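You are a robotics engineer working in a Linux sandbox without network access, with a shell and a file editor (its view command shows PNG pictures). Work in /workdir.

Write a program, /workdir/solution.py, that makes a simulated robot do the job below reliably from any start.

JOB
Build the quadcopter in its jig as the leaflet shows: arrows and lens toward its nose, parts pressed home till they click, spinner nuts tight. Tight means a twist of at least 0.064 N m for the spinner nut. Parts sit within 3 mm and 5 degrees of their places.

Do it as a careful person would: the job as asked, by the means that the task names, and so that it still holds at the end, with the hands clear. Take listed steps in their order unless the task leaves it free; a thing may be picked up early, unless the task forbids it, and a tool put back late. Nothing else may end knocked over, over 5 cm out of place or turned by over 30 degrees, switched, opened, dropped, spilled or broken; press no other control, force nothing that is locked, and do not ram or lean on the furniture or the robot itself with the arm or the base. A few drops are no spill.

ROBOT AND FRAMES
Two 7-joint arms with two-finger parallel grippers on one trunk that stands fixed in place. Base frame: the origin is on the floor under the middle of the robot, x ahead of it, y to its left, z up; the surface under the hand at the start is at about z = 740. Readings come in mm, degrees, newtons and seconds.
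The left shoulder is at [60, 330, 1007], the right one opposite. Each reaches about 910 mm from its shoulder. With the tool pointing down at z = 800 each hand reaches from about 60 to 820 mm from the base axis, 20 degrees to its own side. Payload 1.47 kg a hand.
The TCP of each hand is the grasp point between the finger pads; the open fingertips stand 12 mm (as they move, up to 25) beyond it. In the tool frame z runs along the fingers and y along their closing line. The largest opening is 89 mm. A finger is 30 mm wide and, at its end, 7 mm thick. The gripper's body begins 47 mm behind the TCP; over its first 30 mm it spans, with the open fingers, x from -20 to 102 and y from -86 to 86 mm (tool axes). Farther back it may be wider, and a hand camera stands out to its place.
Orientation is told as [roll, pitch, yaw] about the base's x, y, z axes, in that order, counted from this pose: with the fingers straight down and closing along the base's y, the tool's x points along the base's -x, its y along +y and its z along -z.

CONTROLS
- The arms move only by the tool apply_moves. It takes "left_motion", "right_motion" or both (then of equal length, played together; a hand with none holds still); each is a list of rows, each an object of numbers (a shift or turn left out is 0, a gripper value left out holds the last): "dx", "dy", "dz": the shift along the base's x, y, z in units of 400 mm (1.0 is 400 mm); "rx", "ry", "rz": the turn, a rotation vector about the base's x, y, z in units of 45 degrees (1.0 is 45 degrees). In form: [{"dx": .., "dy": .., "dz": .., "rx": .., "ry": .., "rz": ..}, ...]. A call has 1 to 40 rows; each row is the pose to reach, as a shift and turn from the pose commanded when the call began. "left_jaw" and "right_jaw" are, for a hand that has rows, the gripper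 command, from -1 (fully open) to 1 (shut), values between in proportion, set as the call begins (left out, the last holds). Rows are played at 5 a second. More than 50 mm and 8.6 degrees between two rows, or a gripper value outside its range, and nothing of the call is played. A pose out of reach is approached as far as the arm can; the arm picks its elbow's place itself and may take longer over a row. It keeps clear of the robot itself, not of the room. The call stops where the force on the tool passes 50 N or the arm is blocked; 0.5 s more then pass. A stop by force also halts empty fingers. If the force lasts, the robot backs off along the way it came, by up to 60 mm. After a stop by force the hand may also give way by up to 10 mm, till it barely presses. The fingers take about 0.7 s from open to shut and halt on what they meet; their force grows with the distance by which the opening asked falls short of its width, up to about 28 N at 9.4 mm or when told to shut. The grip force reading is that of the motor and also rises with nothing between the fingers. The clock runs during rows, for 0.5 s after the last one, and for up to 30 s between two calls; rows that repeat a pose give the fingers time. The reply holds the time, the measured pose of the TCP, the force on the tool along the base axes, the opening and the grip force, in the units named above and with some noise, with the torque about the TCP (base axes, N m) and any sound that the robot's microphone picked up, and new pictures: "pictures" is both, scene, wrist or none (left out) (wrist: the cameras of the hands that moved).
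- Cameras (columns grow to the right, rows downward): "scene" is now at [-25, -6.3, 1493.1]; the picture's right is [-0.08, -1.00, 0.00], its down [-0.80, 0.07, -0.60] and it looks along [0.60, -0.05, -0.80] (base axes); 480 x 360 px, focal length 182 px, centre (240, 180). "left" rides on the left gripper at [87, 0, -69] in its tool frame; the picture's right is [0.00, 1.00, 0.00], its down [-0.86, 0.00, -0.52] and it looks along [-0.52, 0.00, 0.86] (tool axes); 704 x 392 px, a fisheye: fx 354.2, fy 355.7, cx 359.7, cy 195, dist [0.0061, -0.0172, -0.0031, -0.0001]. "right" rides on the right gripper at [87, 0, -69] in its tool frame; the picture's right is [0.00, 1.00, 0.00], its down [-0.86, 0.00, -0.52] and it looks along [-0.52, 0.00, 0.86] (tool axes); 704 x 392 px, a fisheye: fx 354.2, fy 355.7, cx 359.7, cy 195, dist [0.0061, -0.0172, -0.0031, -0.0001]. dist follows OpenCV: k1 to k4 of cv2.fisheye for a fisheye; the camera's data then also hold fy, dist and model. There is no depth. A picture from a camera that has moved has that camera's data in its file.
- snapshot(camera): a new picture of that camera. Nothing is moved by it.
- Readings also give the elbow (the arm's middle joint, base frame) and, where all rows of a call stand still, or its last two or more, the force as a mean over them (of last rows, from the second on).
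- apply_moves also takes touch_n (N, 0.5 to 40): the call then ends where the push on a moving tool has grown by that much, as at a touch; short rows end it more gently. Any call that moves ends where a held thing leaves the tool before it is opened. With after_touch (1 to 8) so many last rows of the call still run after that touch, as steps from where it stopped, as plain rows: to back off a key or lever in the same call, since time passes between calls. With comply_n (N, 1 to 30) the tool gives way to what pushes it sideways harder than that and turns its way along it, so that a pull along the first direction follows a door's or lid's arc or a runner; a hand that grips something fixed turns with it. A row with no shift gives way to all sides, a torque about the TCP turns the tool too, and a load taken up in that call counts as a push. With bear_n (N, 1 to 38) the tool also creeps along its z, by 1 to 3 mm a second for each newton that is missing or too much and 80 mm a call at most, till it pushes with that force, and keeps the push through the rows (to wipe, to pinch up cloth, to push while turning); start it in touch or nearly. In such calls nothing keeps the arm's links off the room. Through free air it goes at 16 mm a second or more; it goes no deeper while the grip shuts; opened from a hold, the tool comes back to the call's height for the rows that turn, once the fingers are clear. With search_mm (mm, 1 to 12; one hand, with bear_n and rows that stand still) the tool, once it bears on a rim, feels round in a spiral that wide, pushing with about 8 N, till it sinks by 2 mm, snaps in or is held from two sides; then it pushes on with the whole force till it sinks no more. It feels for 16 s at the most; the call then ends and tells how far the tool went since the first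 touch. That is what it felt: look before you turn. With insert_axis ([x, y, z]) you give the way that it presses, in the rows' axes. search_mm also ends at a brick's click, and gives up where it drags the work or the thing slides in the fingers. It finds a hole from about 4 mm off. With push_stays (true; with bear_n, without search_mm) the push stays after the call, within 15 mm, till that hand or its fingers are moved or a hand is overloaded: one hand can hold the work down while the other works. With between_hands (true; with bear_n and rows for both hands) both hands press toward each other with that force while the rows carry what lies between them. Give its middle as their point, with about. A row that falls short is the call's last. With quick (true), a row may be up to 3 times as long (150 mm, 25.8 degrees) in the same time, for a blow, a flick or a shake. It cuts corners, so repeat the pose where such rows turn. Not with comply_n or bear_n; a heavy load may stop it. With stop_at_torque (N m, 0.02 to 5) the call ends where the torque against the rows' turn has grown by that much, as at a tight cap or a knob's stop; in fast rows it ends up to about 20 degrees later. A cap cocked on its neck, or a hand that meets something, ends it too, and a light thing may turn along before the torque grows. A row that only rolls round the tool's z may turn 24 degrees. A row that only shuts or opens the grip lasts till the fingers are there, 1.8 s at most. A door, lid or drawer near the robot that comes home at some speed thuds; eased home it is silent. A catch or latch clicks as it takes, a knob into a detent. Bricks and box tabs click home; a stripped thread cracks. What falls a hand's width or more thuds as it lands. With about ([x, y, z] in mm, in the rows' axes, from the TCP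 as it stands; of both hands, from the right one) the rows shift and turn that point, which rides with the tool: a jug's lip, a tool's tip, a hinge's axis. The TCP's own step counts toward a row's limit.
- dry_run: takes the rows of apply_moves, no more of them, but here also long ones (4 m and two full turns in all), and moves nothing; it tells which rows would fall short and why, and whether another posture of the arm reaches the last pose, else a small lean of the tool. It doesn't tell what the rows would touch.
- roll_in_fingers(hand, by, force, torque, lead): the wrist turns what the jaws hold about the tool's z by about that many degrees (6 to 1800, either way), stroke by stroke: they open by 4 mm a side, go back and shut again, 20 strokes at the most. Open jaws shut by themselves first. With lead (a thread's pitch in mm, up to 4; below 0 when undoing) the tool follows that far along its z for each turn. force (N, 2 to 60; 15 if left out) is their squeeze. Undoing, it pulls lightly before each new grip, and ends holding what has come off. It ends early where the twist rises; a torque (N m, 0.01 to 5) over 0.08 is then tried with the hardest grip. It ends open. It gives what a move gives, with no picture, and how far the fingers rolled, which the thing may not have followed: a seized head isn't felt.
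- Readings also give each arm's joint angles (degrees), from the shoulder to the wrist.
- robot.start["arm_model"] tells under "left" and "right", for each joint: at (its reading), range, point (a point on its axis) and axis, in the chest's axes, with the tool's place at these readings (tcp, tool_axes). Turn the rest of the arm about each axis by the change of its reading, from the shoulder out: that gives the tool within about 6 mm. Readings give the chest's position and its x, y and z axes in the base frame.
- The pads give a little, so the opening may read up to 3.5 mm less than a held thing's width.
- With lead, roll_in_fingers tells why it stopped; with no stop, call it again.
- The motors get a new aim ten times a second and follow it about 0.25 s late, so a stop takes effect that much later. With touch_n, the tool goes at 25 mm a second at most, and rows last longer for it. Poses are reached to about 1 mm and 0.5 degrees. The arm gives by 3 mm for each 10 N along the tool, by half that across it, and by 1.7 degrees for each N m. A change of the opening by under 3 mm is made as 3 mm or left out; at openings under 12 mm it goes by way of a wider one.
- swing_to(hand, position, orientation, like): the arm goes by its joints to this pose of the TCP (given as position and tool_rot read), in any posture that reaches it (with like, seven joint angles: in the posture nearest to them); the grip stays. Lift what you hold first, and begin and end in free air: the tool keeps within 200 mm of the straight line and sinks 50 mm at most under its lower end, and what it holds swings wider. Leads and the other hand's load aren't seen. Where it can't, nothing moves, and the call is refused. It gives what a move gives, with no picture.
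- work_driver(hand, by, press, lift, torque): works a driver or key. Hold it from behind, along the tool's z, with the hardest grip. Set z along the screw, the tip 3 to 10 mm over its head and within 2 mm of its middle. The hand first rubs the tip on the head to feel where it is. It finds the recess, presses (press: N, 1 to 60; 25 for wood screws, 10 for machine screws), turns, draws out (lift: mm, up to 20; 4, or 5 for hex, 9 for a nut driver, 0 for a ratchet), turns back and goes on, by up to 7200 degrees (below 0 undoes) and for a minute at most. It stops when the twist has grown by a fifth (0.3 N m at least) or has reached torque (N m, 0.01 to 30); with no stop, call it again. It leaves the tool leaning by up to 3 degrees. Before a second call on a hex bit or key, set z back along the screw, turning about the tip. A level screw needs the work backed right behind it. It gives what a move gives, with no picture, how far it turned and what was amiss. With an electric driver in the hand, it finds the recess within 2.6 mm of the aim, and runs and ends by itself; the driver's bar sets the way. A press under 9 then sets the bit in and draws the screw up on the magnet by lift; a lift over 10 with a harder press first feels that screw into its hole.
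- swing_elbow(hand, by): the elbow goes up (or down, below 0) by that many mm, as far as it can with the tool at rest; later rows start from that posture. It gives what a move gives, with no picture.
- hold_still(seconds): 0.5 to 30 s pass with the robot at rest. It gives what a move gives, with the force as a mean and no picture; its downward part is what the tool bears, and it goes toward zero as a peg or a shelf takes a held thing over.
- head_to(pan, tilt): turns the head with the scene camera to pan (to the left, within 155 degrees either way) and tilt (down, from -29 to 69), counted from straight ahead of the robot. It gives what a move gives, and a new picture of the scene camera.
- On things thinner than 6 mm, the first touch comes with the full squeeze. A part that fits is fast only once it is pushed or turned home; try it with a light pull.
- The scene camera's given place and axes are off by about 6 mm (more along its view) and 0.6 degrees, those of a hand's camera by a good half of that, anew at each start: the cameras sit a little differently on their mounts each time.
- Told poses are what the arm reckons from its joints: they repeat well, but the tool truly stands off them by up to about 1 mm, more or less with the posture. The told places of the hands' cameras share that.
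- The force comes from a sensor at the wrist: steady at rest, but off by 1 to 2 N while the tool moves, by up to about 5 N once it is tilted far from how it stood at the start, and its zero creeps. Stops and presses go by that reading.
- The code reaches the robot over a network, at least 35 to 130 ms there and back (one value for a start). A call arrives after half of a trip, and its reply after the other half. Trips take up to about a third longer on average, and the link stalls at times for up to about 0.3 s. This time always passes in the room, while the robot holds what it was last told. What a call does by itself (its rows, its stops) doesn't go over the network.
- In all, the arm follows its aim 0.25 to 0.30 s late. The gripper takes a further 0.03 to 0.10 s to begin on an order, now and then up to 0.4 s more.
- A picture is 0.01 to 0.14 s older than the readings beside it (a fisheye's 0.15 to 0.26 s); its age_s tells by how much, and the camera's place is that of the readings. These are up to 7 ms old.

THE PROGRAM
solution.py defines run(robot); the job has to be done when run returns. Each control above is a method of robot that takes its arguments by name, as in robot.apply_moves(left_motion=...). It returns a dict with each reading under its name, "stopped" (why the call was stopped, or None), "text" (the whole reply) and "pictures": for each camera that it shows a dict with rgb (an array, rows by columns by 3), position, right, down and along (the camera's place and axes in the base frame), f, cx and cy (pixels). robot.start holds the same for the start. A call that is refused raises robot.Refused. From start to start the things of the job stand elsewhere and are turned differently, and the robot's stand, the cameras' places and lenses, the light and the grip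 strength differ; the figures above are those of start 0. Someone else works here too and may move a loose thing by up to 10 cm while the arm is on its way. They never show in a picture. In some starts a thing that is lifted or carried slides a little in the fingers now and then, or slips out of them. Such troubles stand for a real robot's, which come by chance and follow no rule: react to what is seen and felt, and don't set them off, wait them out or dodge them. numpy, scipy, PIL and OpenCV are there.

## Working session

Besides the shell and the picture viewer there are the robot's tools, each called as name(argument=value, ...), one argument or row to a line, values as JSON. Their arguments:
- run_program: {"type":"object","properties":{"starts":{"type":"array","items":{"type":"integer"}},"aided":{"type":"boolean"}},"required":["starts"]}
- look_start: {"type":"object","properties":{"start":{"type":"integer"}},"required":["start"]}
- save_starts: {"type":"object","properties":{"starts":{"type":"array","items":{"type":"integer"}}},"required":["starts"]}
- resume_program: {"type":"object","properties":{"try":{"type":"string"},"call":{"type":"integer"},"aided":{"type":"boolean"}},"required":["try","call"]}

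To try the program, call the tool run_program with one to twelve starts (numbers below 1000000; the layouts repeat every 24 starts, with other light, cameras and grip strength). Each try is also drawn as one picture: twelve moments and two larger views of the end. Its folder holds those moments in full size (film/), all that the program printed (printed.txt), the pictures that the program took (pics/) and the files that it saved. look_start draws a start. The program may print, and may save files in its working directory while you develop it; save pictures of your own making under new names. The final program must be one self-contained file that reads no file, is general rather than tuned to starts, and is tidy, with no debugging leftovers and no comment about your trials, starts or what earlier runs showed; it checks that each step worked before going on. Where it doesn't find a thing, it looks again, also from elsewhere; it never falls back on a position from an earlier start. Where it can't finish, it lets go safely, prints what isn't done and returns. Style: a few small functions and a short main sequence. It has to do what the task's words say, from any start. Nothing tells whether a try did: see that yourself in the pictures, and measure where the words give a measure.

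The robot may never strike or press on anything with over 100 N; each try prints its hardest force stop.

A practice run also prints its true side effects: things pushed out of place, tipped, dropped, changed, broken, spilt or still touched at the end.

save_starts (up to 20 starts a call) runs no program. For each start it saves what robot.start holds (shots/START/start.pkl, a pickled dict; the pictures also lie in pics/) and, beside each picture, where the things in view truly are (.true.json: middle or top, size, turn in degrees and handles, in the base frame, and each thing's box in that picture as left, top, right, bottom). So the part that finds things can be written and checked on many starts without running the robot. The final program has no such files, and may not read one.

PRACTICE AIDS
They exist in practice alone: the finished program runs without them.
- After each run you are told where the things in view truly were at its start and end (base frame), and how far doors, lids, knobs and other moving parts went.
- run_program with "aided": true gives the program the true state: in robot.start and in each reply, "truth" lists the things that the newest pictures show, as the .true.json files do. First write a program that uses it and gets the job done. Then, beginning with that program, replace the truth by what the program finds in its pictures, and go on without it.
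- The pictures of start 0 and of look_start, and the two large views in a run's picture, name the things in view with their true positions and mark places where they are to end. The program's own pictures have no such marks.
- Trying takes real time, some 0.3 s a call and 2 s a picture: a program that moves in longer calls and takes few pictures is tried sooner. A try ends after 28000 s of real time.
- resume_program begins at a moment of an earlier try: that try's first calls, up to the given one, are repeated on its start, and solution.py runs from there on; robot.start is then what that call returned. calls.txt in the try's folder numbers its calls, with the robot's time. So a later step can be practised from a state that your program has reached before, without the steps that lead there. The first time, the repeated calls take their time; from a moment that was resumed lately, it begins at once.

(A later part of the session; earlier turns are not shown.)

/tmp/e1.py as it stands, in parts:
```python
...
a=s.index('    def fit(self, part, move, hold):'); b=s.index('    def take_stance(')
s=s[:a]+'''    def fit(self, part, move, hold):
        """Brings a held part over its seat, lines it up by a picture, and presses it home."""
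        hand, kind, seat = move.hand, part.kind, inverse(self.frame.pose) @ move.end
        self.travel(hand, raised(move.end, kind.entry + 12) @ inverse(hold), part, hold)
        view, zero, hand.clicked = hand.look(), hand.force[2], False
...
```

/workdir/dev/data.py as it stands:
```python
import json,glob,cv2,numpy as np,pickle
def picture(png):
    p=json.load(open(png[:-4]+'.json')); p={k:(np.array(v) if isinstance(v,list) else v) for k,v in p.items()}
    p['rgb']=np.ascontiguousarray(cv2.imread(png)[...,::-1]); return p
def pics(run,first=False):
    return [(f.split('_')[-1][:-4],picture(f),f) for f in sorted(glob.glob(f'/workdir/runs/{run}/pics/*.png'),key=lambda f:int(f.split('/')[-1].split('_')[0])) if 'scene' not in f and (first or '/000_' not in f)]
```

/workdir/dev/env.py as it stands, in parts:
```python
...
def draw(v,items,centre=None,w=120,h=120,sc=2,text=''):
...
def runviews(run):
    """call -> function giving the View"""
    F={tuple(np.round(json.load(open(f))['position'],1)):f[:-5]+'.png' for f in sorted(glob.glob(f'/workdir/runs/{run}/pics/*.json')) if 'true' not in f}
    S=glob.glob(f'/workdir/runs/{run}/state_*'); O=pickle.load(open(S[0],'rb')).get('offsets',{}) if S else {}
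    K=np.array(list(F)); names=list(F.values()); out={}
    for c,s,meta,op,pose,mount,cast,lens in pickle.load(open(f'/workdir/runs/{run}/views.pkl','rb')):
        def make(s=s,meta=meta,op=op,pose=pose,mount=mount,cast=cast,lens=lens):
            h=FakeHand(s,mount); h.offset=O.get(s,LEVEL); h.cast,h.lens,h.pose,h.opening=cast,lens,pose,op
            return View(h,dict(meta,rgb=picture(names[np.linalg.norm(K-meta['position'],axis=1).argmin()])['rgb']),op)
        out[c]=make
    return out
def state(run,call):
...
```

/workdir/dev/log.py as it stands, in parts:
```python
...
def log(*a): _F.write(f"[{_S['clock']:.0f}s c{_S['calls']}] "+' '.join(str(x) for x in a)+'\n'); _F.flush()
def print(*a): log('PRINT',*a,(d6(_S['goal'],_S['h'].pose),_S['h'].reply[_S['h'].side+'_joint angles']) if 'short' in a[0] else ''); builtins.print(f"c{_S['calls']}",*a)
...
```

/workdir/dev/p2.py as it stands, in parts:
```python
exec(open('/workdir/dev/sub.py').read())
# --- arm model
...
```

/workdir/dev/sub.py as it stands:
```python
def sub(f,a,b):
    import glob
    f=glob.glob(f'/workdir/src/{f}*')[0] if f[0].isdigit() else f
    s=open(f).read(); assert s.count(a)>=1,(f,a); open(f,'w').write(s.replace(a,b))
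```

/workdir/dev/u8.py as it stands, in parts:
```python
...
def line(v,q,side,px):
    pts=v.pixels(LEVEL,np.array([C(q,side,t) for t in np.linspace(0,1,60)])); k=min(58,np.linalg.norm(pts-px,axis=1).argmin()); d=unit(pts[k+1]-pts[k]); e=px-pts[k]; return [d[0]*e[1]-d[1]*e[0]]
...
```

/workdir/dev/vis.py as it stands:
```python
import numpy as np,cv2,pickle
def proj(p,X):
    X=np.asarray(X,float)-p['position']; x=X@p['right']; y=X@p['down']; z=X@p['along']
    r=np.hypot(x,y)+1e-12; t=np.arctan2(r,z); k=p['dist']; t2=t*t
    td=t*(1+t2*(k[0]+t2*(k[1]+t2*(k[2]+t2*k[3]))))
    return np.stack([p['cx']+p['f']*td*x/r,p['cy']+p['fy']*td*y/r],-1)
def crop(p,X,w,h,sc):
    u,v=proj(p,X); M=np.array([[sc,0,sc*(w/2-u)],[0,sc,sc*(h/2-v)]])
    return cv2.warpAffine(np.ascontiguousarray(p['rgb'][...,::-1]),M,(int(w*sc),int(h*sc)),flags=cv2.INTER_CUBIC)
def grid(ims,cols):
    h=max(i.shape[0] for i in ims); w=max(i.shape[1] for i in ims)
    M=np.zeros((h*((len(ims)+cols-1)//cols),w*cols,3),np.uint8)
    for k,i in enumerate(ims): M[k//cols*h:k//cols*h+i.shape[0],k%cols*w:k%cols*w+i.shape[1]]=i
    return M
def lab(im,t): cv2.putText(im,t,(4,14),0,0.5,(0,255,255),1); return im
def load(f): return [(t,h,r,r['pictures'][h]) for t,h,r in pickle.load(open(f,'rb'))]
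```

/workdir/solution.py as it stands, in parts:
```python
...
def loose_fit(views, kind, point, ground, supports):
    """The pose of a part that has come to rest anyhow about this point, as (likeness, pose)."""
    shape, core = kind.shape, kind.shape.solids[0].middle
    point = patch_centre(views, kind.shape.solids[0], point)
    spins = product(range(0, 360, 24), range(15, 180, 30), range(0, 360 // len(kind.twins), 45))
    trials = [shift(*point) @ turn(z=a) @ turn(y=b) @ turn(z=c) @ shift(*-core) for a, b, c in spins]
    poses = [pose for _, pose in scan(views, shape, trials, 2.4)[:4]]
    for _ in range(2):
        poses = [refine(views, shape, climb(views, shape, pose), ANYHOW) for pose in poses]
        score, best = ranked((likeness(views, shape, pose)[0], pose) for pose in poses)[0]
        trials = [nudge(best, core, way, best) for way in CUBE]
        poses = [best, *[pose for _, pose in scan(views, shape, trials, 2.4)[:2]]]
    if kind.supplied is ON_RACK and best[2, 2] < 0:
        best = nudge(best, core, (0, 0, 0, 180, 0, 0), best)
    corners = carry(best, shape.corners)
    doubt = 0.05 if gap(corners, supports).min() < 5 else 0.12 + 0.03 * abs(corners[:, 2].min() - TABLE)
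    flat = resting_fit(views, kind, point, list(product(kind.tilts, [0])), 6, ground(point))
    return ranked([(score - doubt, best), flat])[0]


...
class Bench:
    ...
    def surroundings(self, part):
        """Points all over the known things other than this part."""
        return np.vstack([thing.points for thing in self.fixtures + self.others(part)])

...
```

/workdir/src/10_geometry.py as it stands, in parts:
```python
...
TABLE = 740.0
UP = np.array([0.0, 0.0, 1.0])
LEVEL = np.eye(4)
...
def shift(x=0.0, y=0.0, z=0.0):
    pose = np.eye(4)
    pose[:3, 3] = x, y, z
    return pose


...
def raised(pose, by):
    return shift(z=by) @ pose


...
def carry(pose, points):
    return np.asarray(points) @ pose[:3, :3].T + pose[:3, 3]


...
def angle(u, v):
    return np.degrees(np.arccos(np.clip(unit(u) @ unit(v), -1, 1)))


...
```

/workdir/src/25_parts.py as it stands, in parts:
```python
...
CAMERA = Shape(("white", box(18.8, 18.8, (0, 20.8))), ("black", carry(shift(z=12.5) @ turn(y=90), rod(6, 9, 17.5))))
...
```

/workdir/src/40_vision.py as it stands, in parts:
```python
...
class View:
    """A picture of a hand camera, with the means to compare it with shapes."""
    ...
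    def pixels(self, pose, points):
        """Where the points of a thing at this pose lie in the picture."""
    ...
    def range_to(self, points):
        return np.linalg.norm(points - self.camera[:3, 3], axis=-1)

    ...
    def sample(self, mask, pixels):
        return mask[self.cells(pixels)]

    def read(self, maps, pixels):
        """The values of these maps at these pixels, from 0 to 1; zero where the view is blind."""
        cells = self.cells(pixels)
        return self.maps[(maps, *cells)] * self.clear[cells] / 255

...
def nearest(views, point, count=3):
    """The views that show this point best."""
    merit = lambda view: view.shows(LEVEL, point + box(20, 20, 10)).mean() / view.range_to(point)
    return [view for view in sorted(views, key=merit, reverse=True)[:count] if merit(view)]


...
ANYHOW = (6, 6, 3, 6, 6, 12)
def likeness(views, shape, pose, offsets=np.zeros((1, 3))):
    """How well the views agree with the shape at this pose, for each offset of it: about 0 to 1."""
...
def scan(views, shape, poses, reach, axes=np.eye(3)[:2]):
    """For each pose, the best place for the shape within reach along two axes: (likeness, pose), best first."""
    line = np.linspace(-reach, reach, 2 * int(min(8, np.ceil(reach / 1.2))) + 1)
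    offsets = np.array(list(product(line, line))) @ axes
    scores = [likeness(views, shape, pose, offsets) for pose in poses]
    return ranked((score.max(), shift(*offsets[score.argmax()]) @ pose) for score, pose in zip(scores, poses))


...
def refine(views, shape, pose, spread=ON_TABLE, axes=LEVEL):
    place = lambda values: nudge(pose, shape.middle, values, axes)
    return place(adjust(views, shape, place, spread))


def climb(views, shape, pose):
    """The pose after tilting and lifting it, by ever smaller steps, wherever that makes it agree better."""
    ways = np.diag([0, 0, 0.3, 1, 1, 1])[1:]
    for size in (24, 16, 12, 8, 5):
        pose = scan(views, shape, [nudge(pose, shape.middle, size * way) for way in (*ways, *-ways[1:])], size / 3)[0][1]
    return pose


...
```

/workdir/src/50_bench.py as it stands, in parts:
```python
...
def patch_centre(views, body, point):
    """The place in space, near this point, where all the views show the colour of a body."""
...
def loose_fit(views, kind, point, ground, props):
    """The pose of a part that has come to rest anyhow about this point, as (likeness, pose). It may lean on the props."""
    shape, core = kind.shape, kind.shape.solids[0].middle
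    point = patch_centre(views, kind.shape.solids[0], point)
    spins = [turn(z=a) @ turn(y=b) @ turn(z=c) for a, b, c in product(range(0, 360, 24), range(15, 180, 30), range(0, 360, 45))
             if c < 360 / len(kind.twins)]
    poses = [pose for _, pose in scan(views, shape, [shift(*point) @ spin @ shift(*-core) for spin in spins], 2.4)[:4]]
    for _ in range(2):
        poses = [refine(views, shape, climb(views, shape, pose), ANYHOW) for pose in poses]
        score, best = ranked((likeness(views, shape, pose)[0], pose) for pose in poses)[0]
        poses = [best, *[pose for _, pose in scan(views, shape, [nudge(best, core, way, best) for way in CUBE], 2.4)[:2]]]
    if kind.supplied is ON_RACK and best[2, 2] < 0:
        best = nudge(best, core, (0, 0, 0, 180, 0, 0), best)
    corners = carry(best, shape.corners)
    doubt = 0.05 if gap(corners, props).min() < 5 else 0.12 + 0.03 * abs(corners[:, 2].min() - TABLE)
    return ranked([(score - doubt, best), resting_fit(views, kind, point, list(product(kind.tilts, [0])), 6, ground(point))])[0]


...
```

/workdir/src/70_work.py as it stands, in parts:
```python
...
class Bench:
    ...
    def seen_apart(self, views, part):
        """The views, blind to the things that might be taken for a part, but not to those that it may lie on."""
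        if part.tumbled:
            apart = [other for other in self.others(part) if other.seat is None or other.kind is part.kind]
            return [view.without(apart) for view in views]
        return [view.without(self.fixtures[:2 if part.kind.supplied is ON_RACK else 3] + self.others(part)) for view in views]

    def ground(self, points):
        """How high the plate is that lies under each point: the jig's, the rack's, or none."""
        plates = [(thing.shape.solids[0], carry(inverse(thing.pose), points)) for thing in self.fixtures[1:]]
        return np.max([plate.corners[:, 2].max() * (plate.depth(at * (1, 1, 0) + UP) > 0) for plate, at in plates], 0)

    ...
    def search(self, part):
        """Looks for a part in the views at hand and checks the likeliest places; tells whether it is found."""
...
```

View /workdir/runs/055_start214/film.png

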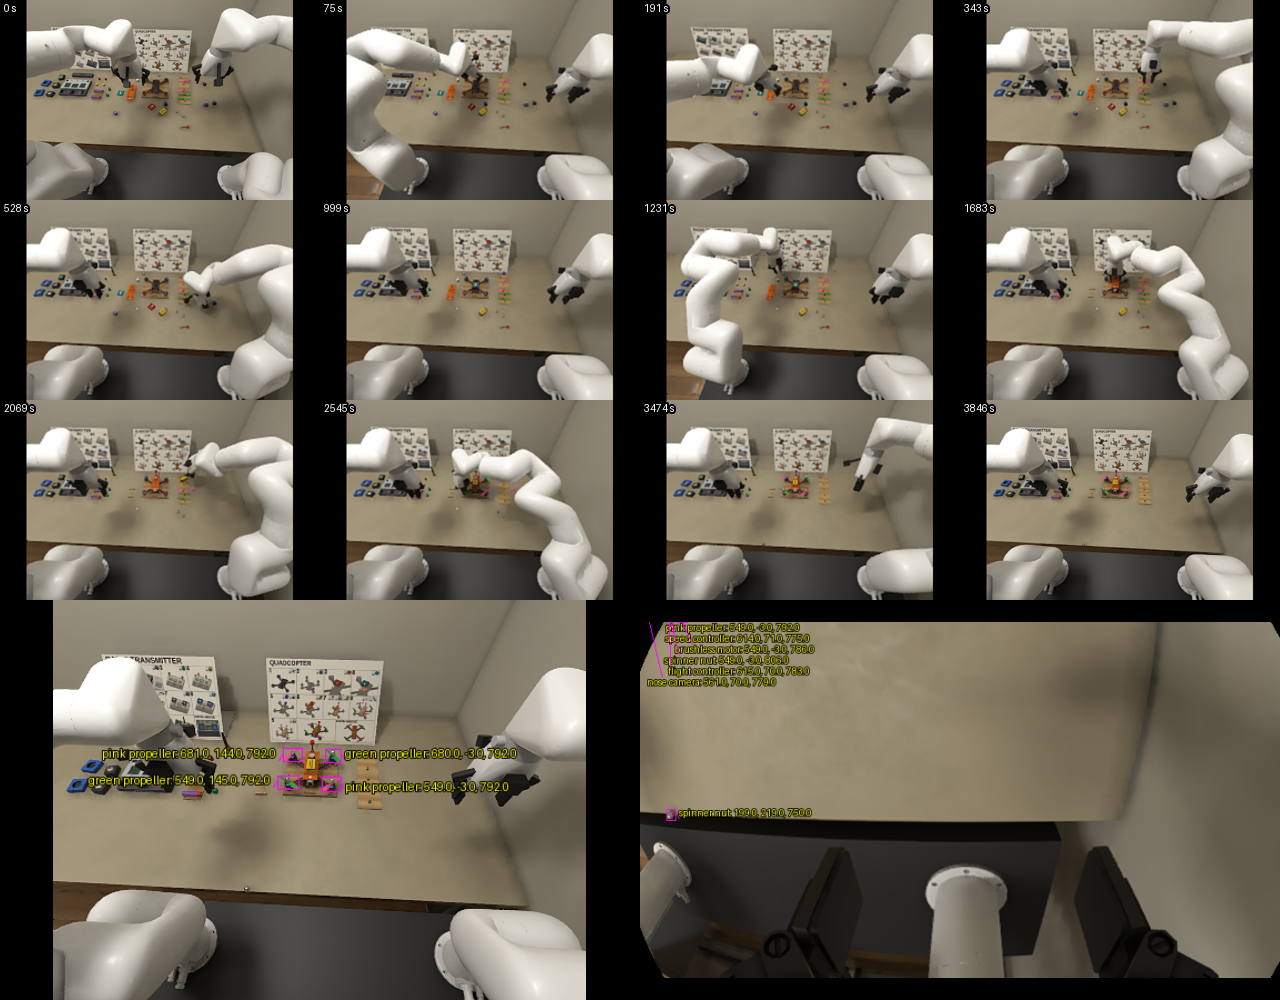

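```bash
cd /workdir; cat > /tmp/t3.py <<'E'
exec(open('/workdir/dev/env.py').read())
ims=[]
for run in '055_start214','055_start200','055_start217','055_start203','048_start121','048_start128':
    b=state(run,200); H={h.side:h for h in b.hands}
    V=[View(H[s],p,89) for s,p,f in pics(run)[:14]]
    G=np.dstack(np.meshgrid(np.arange(500,100,-2.),np.arange(640,-640,-2.),[TABLE],indexing='ij'))
    tot=np.zeros(G.shape); w=np.zeros(G.shape[:2])+1e-6
    for v in V:
        px=v.pixels(LEVEL,G); t=v.sample(v.clear,px)*(300/v.range_to(G))**4; tot+=t[...,None]*v.sample(v.rgb,px); w+=t
    im=np.clip(tot/w[...,None]*1.3,0,255).astype('u1')[...,::-1].copy()
    for x in 200,270,b.frame.pose[0,3]-342: cv2.line(im,(0,int((500-x)/2)),(60,int((500-x)/2)),(0,0,255),1)
    ims.append(lab(im,f'{run} {b.frame.pose[:2,3].round()}'))
cv2.imwrite('v/a.png',grid(ims,2))
run='055_start210'; b=state(run,470); R=runviews(run); p=[p for p in b.parts if p.kind.name=='camera'][0]; p.tumbled=True
V=[R[k]() for k in R if 481<k<492]; pt=np.array([561,70,779.]); views=b.seen_apart(nearest(V,pt),p)
seat=b.frame.pose@shift(50,0,28)
for z in 0,3:
    pose=refine(views,CAMERA,climb(views,CAMERA,raised(seat,z)),ANYHOW); print(likeness(views,CAMERA,pose),[likeness([v],CAMERA,pose) for v in views],carry(pose,CAMERA.middle),angle(pose[:3,2],UP))
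cv2.imwrite('v/b.png',grid([draw(v,[(CAMERA,pose)],pt,150,120,3) for v in views],3))
cv2.imwrite('v/a.png',np.vstack([cv2.imread('v/a.png'),cv2.resize(cv2.imread('v/b.png'),(1280,341))]))
E
rm -f v/a.png; python /tmp/t3.py
```

```text
[0.42] [array([0.37]), array([0.48]), array([0.4])] [560.94  69.1  779.64] 17.285564329178367
[0.41] [array([0.36]), array([0.48]), array([0.4])] [560.92  69.06 779.58] 17.189646204843097
```

View /workdir/v/a.png

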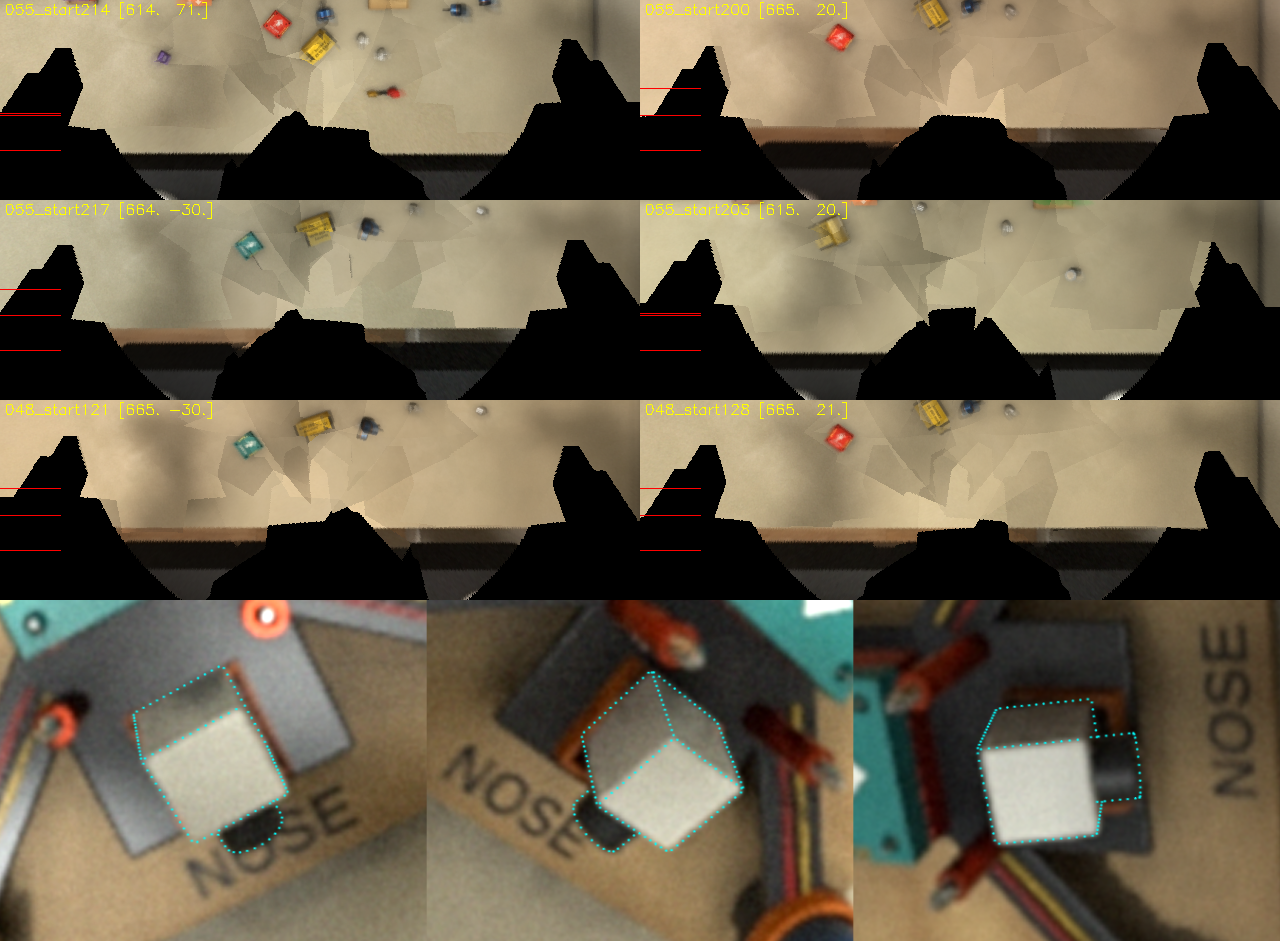

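```bash
cd /workdir; dev/lg 055_start200 552 745 150 | grep -v "feel False\|frame \[\|heard\|wring\|press\|withdraw\|close True" | head -40;  dev/lg 055_start214 676 790 150 | grep "examine\|PRINT\|sight\|set "; dev/lg 055_start217 706 750 150 | grep "examine\|PRINT\|sight\|set ";  dev/lg 053_start149 500 547 150 | grep "examine\|PRINT\|sight\|set "
```

```text
c552] PRINT Trying the deck again: it slipped out of the fingers 
c563] examine True deck@[677.6 28.1 801.8] tilt23 0.87 truth[678 28 802] yaw-90.0 tilt23
c563] INSTALL deck@[677.6 28.1 801.8] tilt23 seat [-12 0 53.5] call 561
c563] PUSH deck@[677.6 28.1 801.8] tilt23 left [651.2 -17.6 816.1] [0 0 -1] [25 43.3 0 ]
c584] examine True deck@[720.9 26.4 798 ] tilt22 0.92 truth[721 27 798] yaw-156.0 tilt22
c584] INSTALL deck@[720.9 26.4 798 ] tilt22 seat [-12 0 53.5] call 582
c584] move set_down deck@[720.9 26.4 798 ] tilt22 left lean 8>32 w50 cost2.0 end [427.8 200 799.7] tilt62 tip [2.8 0 -2.6]
c589] sight [0 0.1 0 0 0 0.1] 1.02 deck@[720.9 26.5 798 ] tilt22 truth[721 27 798] yaw-156.0 tilt22
c601] feel True [437.6 200 820.3] F[-0.1 -0.3 0.4] w50.0
c604] set False deck@[427.8 200 745.4] tilt0 0.23 rival 0.59 truth[400 200 745] yaw-89.0 tilt0
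c611] examine True deck@[376.2 199.5 745.6] tilt0 0.55 truth[400 200 745] yaw-89.0 tilt0
c611] INSTALL deck@[376.2 199.5 745.6] tilt0 seat [-12 0 53.5] call 609
c611] move fit deck@[376.2 199.5 745.6] tilt0 left lean 0>0 w50 cost3.6 end [677 20.1 793.5] tilt0 tip [-5 0 0.5]
c614] sight [0 0 0 0 0 0] 0.51 deck@[376.1 199.5 745.6] tilt0 truth[400 200 745] yaw-89.0 tilt0
c624] in hand [-0.3 -0.4 0.3 0.1 -0.2 0.3] 0.56 rival 0.50 [676.9 20.8 818.8] truth[702 21 819] yaw-90.0 tilt0
c626] feel True [682.9 19.9 825.2] F[0.6 -0.5 0.8] w50.0
c639] feel True [381.2 200.5 763.9] F[-0.1 -0.7 0.6] w50.0
c642] set False deck@[376.2 199.5 745.6] tilt0 0.45 rival 0.67 truth[401 201 745] yaw-89.0 tilt0
c642] PRINT Trying the deck again: it did not go into its seat 
c648] examine True deck@[376 200.6 745.6] tilt0 0.54 truth[401 201 745] yaw-89.0 tilt0
c648] examine True deck@[375.9 200.6 745.6] tilt0 0.54 truth[401 201 745] yaw-89.0 tilt0
c648] INSTALL deck@[375.9 200.6 745.6] tilt0 seat [-12 0 53.5] call 646
c648] move fit deck@[375.9 200.6 745.6] tilt0 left lean 0>0 w50 cost4.5 end [677 20.1 793.5] tilt0 tip [-5 0 0.5]
c651] sight [0.4 0 0 0 0 0 ] 0.51 deck@[376.3 200.7 745.6] tilt0 truth[401 201 745] yaw-89.0 tilt0
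c665] in hand [-0.7 -0.3 0.3 0.1 -1.6 -0.1] 0.57 rival 0.50 [676.2 20.9 818.1] truth[701 21 817] yaw-90.0 tilt1
c670] feel True [683 19.8 825.3] F[0.1 -0.6 0.9] w50.0
c681] feel True [381.9 200.6 764.4] F[0.3 -0.8 0.1] w50.0
c684] set False deck@[375.9 200.6 745.6] tilt0 0.52 rival 0.81 truth[400 201 745] yaw-89.0 tilt0
c684] PRINT Trying the deck again: it did not go into its seat 
c690] examine True deck@[375.8 200.7 745.6] tilt0 0.54 truth[400 201 745] yaw-89.0 tilt0
c690] examine True deck@[375.8 200.7 745.6] tilt0 0.54 truth[400 201 745] yaw-89.0 tilt0
c690] INSTALL deck@[375.8 200.7 745.6] tilt0 seat [-12 0 53.5] call 688
c690] move fit deck@[375.8 200.7 745.6] tilt0 left lean 0>0 w50 cost6.0 end [677 20.1 793.5] tilt0 tip [-5 0 0.5]
c693] sight [0.1 0.1 0 0 0 0 ] 0.49 deck@[375.9 200.8 745.6] tilt0 truth[400 201 745] yaw-89.0 tilt0
c706] in hand [0.3 0 0.2 0 -0.5 -0.1] 0.58 rival 0.50 [677.6 20.1 818.2] truth[702 21 818] yaw-90.0 tilt0
c711] feel True [682.1 20.7 825 ] F[0.3 -0.5 0 ] w50.0
c720] STOP left the force on the tool passed its limit at 50 N (the readings [381.3 200.7 770.4] [0.5 -0.8 2.1] 32.8
c720] feel True [381.3 200.7 770.4] F[0.5 -0.8 2.1] w32.8
c723] set False deck@[375.8 200.7 745.6] tilt0 0.24 rival 0.79 truth[401 198 745] yaw-89.0 tilt0
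c723] PRINT Trying the deck again: it did not go into its seat 
c676] PRINT Trying the deck again: it slipped out of the fingers 
c687] examine True deck@[647.8 75.6 806.5] tilt0 0.53 truth[625 75 807] yaw-90.0 tilt0
c687] examine True deck@[647.5 75.6 806.5] tilt0 0.53 truth[625 75 807] yaw-90.0 tilt0
c687] examine True deck@[647.5 75.6 806.5] tilt0 0.53 truth[625 75 807] yaw-90.0 tilt0
c692] sight [3.1 -0.2 0 0 0 -0.1] 0.64 deck@[650.9 75.4 806.5] tilt0 truth[625 75 807] yaw-90.0 tilt0
c720] set True deck@[648 76.2 806.5] tilt0 0.62 rival 0.44 truth[621 76 807] yaw-90.0 tilt0
c720] PRINT Trying the deck again: it did not go into its seat 
c723] sight [-1.2 0.2 0 0 0 0 ] 0.63 deck@[646.8 76.4 806.5] tilt0 truth[621 76 807] yaw-90.0 tilt0
c750] set True deck@[655.5 77.8 806.5] tilt0 0.49 rival 0.50 truth[622 77 803] yaw-90.0 tilt17
c750] PRINT Trying the deck again: it did not go into its seat 
c758] PRINT Trying the deck again: it does not lie where it was expected 
c770] examine True deck@[621.4 78.1 802.9] tilt16 0.90 
c777] sight [0.1 -0.1 0 0 0 0 ] 0.91 deck@[621.5 78.1 802.9] tilt16 
c706] PRINT Trying the deck again: it slipped out of the fingers 
c720] examine True deck@[678.2 -23.3 802.6] tilt16 0.82 truth[678 -23 803] yaw-90.0 tilt17
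c724] sight [0 0 0 0 0 0] 0.94 deck@[678.2 -23.3 802.6] tilt16 truth[678 -23 803] yaw-90.0 tilt17
c750] sight [-0.1 0.2 0 0 0 -4 ] 0.49 puck@[596.3 -333.6 748 ] tilt0 
c517] sight [0.3 0.3 0 0 0 0.1] 0.92 deck@[566.1 90.2 755.6] tilt0 truth[565 90 755] yaw-91.0 tilt0
c528] PRINT Trying the deck again: it slipped out of the fingers 
c539] examine True deck@[643.3 -76.2 806.8] tilt0 0.55 truth[620 -77 807] yaw-89.0 tilt0
c544] sight [5.9 -0.1 0 0 0 0 ] 0.58 deck@[649.1 -76.3 806.8] tilt0 truth[620 -77 807] yaw-89.0 tilt0
c544] PRINT Trying the deck again: it has shifted 
c547] sight [-3.2 0 0 0 0 0 ] 0.57 deck@[645.9 -76.3 806.8] tilt0 truth[620 -77 807] yaw-89.0 tilt0
```

```bash
cd /workdir; cat > /tmp/e.py <<'E'
exec(open('/workdir/dev/sub.py').read())
sub('50','''    shape, core = kind.shape, kind.shape.solids[0].middle
    point = patch_centre(views, kind.shape.solids[0], point)
''','''    shape, core = kind.shape, kind.shape.solids[0].middle
    point, slack = patch_centre(views, shape.solids[0], point), max(2.4, shape.radius / 2 - 9)
''')
sub('50','''        poses = [best, *[pose for _, pose in scan(views, shape, trials, 2.4)[:2]]]''','''        poses = [best, *[pose for _, pose in scan(views, shape, trials, slack)[:2]]]''')
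sub('50','''list(product(kind.tilts, [0])), 6, ground(point))''','''list(product(kind.tilts, [0])), max(6, slack), ground(point))''')
E
cat > /tmp/t4.py <<'E'
exec(open('/workdir/dev/env.py').read())
import re
from multiprocessing import Pool
def job(a):
    run,c,name,at,truth=a
    try: b=state(run,c)
    except KeyError: return None
    R=runviews(run); part=min([p for p in b.parts if p.kind.name==name and p.seat is None],key=lambda p:np.linalg.norm(p.middle-at)); part.tumbled=True
    for p in b.parts: p.lost=False
    V=[R[k]() for k in sorted(R) if c-12<k<=c+2]; 
    if not V: return None
    views=nearest(V,at); t=time.time()
    s,pose=loose_fit(b.seen_apart(views,part),part.kind,at,b.ground,b.surroundings(part))
    return f'{run} {c} {name} {s:.2f} err {np.linalg.norm(carry(pose,part.shape.middle)-truth):.0f} tilt {angle(pose[:3,2],UP):.0f} {time.time()-t:.0f}s'
J=[]
for f in sorted(glob.glob('runs/05[35]_*/log.txt')):
    if not os.path.exists(f.replace('log.txt','views.pkl')): continue
    last=0
    for l in open(f):
        m=re.search(r'c(\d+)\]\s+examine True (deck|battery|antenna|\w+ propeller)@\[(.*?)\].*truth\[(.*?)\]',l)
        if m and int(m[1])>200 and int(m[1])!=last: last=int(m[1]); J.append((f.split('/')[1],last,m[2],np.array(m[3].split(),float),np.array(m[4].split(),float)))
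with Pool(2) as pool:
    for r in pool.imap(job,J):
        if r: print(r,flush=True)
E
python /tmp/t4.py > /tmp/before.txt; python /tmp/e.py; python /tmp/t4.py > /tmp/after.txt; paste /tmp/before.txt <(sed 's/.* \([0-9.-]* err\)/\1/' /tmp/after.txt)
```

```text
053_start149 539 deck 0.38 err 63 tilt 100 8s	0.40 err 52 tilt 180 9s
053_start149 703 deck 0.87 err 1 tilt 0 9s	0.86 err 1 tilt 0 11s
053_start149 945 green propeller 0.64 err 1 tilt 1 3s	0.77 err 1 tilt 0 4s
053_start149 1111 pink propeller 0.74 err 1 tilt 1 4s	0.78 err 1 tilt 0 4s
053_start151 633 deck 0.46 err 26 tilt 177 9s	0.72 err 6 tilt 163 11s
053_start151 763 battery 0.82 err 1 tilt 180 3s	0.82 err 1 tilt 180 4s
053_start151 994 green propeller 0.68 err 1 tilt 90 3s	0.68 err 1 tilt 90 4s
053_start156 835 green propeller 0.71 err 1 tilt 0 4s	0.76 err 1 tilt 0 5s
053_start156 916 green propeller 0.75 err 1 tilt 7 4s	0.75 err 1 tilt 7 6s
053_start156 1009 pink propeller 0.72 err 1 tilt 21 4s	0.72 err 1 tilt 21 6s
053_start156 1039 pink propeller 0.66 err 1 tilt 0 4s	0.79 err 1 tilt 0 6s
053_start160 623 battery 0.78 err 0 tilt 180 3s	0.78 err 0 tilt 180 6s
053_start160 802 green propeller 0.62 err 1 tilt 1 4s	0.62 err 1 tilt 1 6s
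053_start160 836 green propeller 0.63 err 1 tilt 2 4s	0.76 err 0 tilt 0 6s
053_start160 915 pink propeller 0.64 err 1 tilt 1 4s	0.78 err 0 tilt 0 6s
053_start160 944 pink propeller 0.63 err 1 tilt 23 4s	0.63 err 1 tilt 23 6s
053_start160 971 pink propeller 0.62 err 1 tilt 23 4s	0.62 err 1 tilt 23 6s
053_start160 998 pink propeller 0.63 err 1 tilt 22 4s	0.63 err 1 tilt 22 6s
053_start160 1022 pink propeller 0.62 err 1 tilt 24 4s	0.62 err 1 tilt 24 6s
053_start160 1049 pink propeller 0.63 err 1 tilt 23 5s	0.63 err 1 tilt 23 6s
053_start160 1078 pink propeller 0.63 err 1 tilt 23 5s	0.63 err 1 tilt 23 6s
053_start160 1106 pink propeller 0.64 err 0 tilt 23 5s	0.64 err 0 tilt 23 6s
053_start163 742 pink propeller 0.70 err 0 tilt 1 5s	0.75 err 0 tilt 0 6s
053_start163 853 green propeller 0.67 err 1 tilt 87 5s	0.67 err 1 tilt 87 6s
053_start163 959 green propeller 0.65 err 1 tilt 0 5s	0.78 err 1 tilt 0 6s
053_start167 872 pink propeller 0.66 err 1 tilt 1 5s	0.79 err 1 tilt 0 6s
055_start200 563 deck 0.87 err 0 tilt 23 13s	0.87 err 0 tilt 23 17s
055_start200 584 deck 0.92 err 1 tilt 22 13s	0.92 err 1 tilt 22 17s
055_start200 611 deck 0.84 err 1 tilt 0 13s	0.84 err 1 tilt 0 16s
055_start200 648 deck 0.54 err 25 tilt 0 12s	0.80 err 1 tilt 0 16s
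055_start200 690 deck 0.55 err 24 tilt 0 13s	0.80 err 1 tilt 0 16s
055_start200 730 deck 0.54 err 24 tilt 0 13s	0.80 err 1 tilt 0 17s
055_start200 753 deck 0.90 err 1 tilt 0 12s	0.90 err 1 tilt 0 16s
055_start200 1032 green propeller 0.65 err 1 tilt 1 4s	0.78 err 1 tilt 0 6s
055_start200 1157 green propeller 0.80 err 0 tilt 0 4s	0.80 err 0 tilt 0 5s
055_start200 1248 pink propeller 0.68 err 0 tilt 1 4s	0.81 err 0 tilt 0 4s
055_start203 780 battery 0.84 err 0 tilt 90 4s	0.83 err 0 tilt 90 4s
055_start205 777 pink propeller 0.70 err 1 tilt 18 5s	0.70 err 1 tilt 18 4s
055_start205 931 pink propeller 0.73 err 0 tilt 1 5s	0.73 err 0 tilt 1 4s
055_start214 687 deck 0.53 err 23 tilt 0 13s	0.82 err 1 tilt 0 16s
055_start214 994 battery 0.80 err 2 tilt 90 4s	0.80 err 2 tilt 90 5s
055_start214 1117 green propeller 0.71 err 1 tilt 1 5s	0.71 err 1 tilt 1 6s
055_start214 1276 pink propeller 0.49 err 10 tilt 0 5s	0.80 err 1 tilt 0 6s
055_start217 720 deck 0.82 err 1 tilt 16 10s	0.82 err 1 tilt 16 13s
```

```bash
cd /workdir; wc -l src/*.py; cat src/50_bench.py
```

```text
  108 src/10_geometry.py
  114 src/20_shapes.py
  139 src/25_parts.py
  231 src/30_arm.py
  316 src/40_vision.py
  173 src/50_bench.py
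  232 src/60_plan.py
  283 src/70_work.py
  304 src/80_build.py
 1900 total


# ---------------------------------------------------------------- finding things on the table

PITCH = 3.0
GROUND = np.dstack(np.meshgrid(np.arange(270, 1000, PITCH), np.arange(-660, 600, PITCH), [TABLE], indexing="ij"))
CUBE = np.c_[np.zeros((24, 3)), Rotation.create_group("O").as_rotvec(degrees=True)]


class Thing:
    """Something whose shape and pose are known."""

    def __init__(self, shape, pose, kind=None):
        self.shape, self.pose, self.kind = shape, pose, kind
        self.views, self.attempts, self.pushes, self.stays, self.seat = [], [], [], [], None
        self.tumbled = self.lost = self.fast = False

    @property
    def middle(self):
        return carry(self.pose, self.shape.middle)

    @property
    def core(self):
        return carry(self.pose, self.shape.solids[0].middle)

    @property
    def points(self):
        return carry(self.pose, self.shape.surface)

    @property
    def rests(self):
        """The ways in which a part may lie: as it was supplied, or on any of its sides once it has been moved."""
        return list(product(self.kind.tilts, [0])) if self.tumbled else self.kind.supplied


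def patches(views, colour, height, size):
    """The points at this height where the views show a patch of this colour and size, the clearest first."""
    points = GROUND + height * UP
    total, weight = np.zeros(points.shape[:2]), 1e-3
    for view in views:
        pixels = view.pixels(LEVEL, points)
        trust = view.sample(view.clear, pixels) * (300 / view.range_to(points)) ** 4
        total, weight = total + trust * view.read(COLOURS.index(colour), pixels), weight + trust
    contrast = blur(total / weight, size / PITCH) - blur(total / weight, 2.2 * size / PITCH)
    peaks = contrast == ndimage.maximum_filter(contrast, int(2 * size / PITCH) + 5)
    peaks &= contrast > 0.2 * contrast.max()
    return points[peaks][np.argsort(-contrast[peaks])]


def lying_about(shape, point, rests, twins=ONE_WAY):
    """Poses in which a shape may rest with its first body at this point, at all headings."""
    poses = []
    for tilt, height in rests:
        x, y, _ = point - carry(tilt, shape.solids[0].middle)
        pose = shift(x, y, TABLE + height - carry(tilt, shape.corners)[:, 2].min()) @ tilt
        circle = 360 / len(twins) if abs(tilt[2, 2]) > 0.9 else 360
        poses += [nudge(pose, shape.solids[0].middle, (0, 0, 0, 0, 0, a))
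                  for a in np.arange(0, circle, np.clip(500 / shape.radius, 6, 15))]
    return poses


def find_frame(views):
    """The likeliest place of the frame, as (likeness, pose)."""
    return ranked([best_fit(nearest(views, point, 2), FRAME, lying_about(FRAME, point, [(UPRIGHT, 23)]), 24)
                   for point in patches(views, "grey", 28, 28)[:8]] + [(0, None)])[0]


def find_rack(views, frame):
    """The likeliest place of the propellers' rack, which lies along the frame, as (likeness, pose)."""
    about = [shift(*point - frame[:3, 3]) @ frame for point in patches(views, "wood", 0, 35)[:2]]
    trials = [shift(x) @ turn(z=a) for x in range(-120, 121, 30) for a in (-5, 0, 5)]
    return ranked([best_fit(nearest(views, pose[:3, 3], 4), RACK, [pose @ trial for trial in trials], 16)
                   for pose in about] + [(0, None)])[0]


def calibrate(views, frames):
    """Corrects how each camera sits and each arm reads, so that all views agree on the frame; returns its pose."""
    hands = list(frames)
    views = [view for view in views if view.shows(frames[view.hand], FRAME.corners).mean() > 0.5]
    starts = [best_fit([view], FRAME, [frames[view.hand]], 12, ANYHOW)[1] for view in views]

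    def place(values):
        for hand, errors in zip(hands, values[6:].reshape(-1, 8)):
            hand.mount, hand.offset = shift(*errors[:3]) @ turn(*errors[3:6]), shift(*errors[6:])
        return nudge(frames[hands[0]], FRAME.middle, values)

    spread = [10, 10, 0.01, 0.01, 0.01, 3] + [5, 5, 5, 0.5, 0.5, 0.5, 1.5, 1.5] * len(hands)
    return place(adjust(views, FRAME, place, spread, (3, 2, 1.5, 1, 1, 1), starts))


def skyline(views):
    """The tops of the leaflets, and of all else on the table: on each spot, the height from which bare table shows."""
    tops, bare = GROUND[::2, ::2].copy(), [view.bare() for view in views]
    rising = np.sum([view.shows(LEVEL, tops) for view in views], 0) > 1
    hidden = ~rising
    for _ in range(28):
        above = tops[rising] + 5 * UP
        rising[rising] = ~np.any([view.sample(mask, view.pixels(LEVEL, above)) for view, mask in zip(views, bare)], 0)
        tops[rising] += 10 * UP
    # What hides the table all the way to its far end is a leaflet, and leans back from its foot.
    x, _, z = np.moveaxis(tops, 2, 0)
    run = ndimage.median_filter(np.logical_and.accumulate(((z > TABLE) | hidden)[::-1]).sum(0), 21)
    depth = x - x.max() + 2 * PITCH * run
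    z[depth > -30] = np.minimum(z, TABLE + 1.3 * np.maximum(depth, 0) + 15)[depth > -30]
    leaflet = (depth > 0) & (run > 20)
    shadow = ndimage.binary_dilation(leaflet, np.ones((5, 9)))
    return tops[leaflet & (z > TABLE)], tops[~shadow & (z > TABLE)]


def gap(points, others):
    """For each point, how far it is from the nearest of the others, seen from above."""
    return cKDTree(others[:, :2]).query(points[..., :2])[0] if len(others) else np.full(points.shape[:-1], 1e3)


def resting_fit(views, kind, point, rests, reach, ground=0):
    """The pose of a part that lies about this point in one of these ways, as (likeness, pose)."""
    ways = [(tilt, max(height, ground)) for tilt, height in rests]
    views, poses = nearest(views, point), lying_about(kind.shape, point, ways, kind.twins)
    return best_fit(views, kind.shape, poses, reach, leaning=rests is ON_RACK)


def patch_centre(views, body, point):
    """The place in space, near this point, where all the views show the colour of a body."""
    line, heights = np.arange(-20 - body.radius, 20 + body.radius, PITCH), np.arange(-24, 100, PITCH)
    points = np.stack(np.meshgrid(point[0] + line, point[1] + line, TABLE + heights, indexing="ij"), -1)
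    seen = [np.where(view.shows(LEVEL, points), view.read(COLOURS.index(body.colour), view.pixels(LEVEL, points)), 0.3)
            for view in views]
    merit = ndimage.gaussian_filter(np.min(seen, 0), 0.4 * body.radius / PITCH, mode="constant") * (heights > 3)
    return points.reshape(-1, 3)[merit.argmax()]


def loose_fit(views, kind, point, ground, supports):
    """The pose of a part that has come to rest anyhow about this point, as (likeness, pose)."""
    shape, core = kind.shape, kind.shape.solids[0].middle
    point, slack = patch_centre(views, shape.solids[0], point), max(2.4, shape.radius / 2 - 9)
    spins = product(range(0, 360, 24), range(15, 180, 30), range(0, 360 // len(kind.twins), 45))
    trials = [shift(*point) @ turn(z=a) @ turn(y=b) @ turn(z=c) @ shift(*-core) for a, b, c in spins]
    poses = [pose for _, pose in scan(views, shape, trials, 2.4)[:4]]
    for _ in range(2):
        poses = [refine(views, shape, climb(views, shape, pose), ANYHOW) for pose in poses]
        score, best = ranked((likeness(views, shape, pose)[0], pose) for pose in poses)[0]
        trials = [nudge(best, core, way, best) for way in CUBE]
        poses = [best, *[pose for _, pose in scan(views, shape, trials, slack)[:2]]]
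    if kind.supplied is ON_RACK and best[2, 2] < 0:
        best = nudge(best, core, (0, 0, 0, 180, 0, 0), best)
    corners = carry(best, shape.corners)
    doubt = 0.05 if gap(corners, supports).min() < 5 else 0.12 + 0.03 * abs(corners[:, 2].min() - TABLE)
    flat = resting_fit(views, kind, point, list(product(kind.tilts, [0])), max(6, slack), ground(point))
    return ranked([(score - doubt, best), flat])[0]


def openness(views, point, radius):
    """The share of bare table round about this point."""
    ring = point + rod(radius, -12, -12)
    seen = [view.sample(view.plain, view.pixels(LEVEL, ring))[view.shows(LEVEL, ring)]
            for view in nearest(views, point)]
    return np.concatenate(seen + [[0]]).mean()


def candidates(views, part, area):
    """The places in an area where a part may lie, as (likeness, point), the likeliest first."""
    kind, body = part.kind, part.shape.solids[0]
    spots = patches(views, body.colour, 12, np.clip(0.55 * body.radius, 6, 32))
    spots = spots[(np.clip(spots, area.min(0), area.max(0)) == spots)[:, :2].all(1)][:120]
    if body.colour in HUES:
        chosen = list(spots[:8])
    else:
        chosen = [spot for spot in spots if openness(views, spot, part.shape.radius + 14) > 0.62][:12]
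    if part.tumbled:
        chosen += sorted(spots, key=lambda spot: np.linalg.norm(spot - part.middle))[:5]
    reach = np.clip(part.shape.radius / 2, 7, 24)
    fits = [resting_fit(views, kind, np.array(spot), part.rests, reach) for spot in set(map(tuple, chosen))]
    return ranked((score, carry(pose, body.middle)) for score, pose in fits)
```

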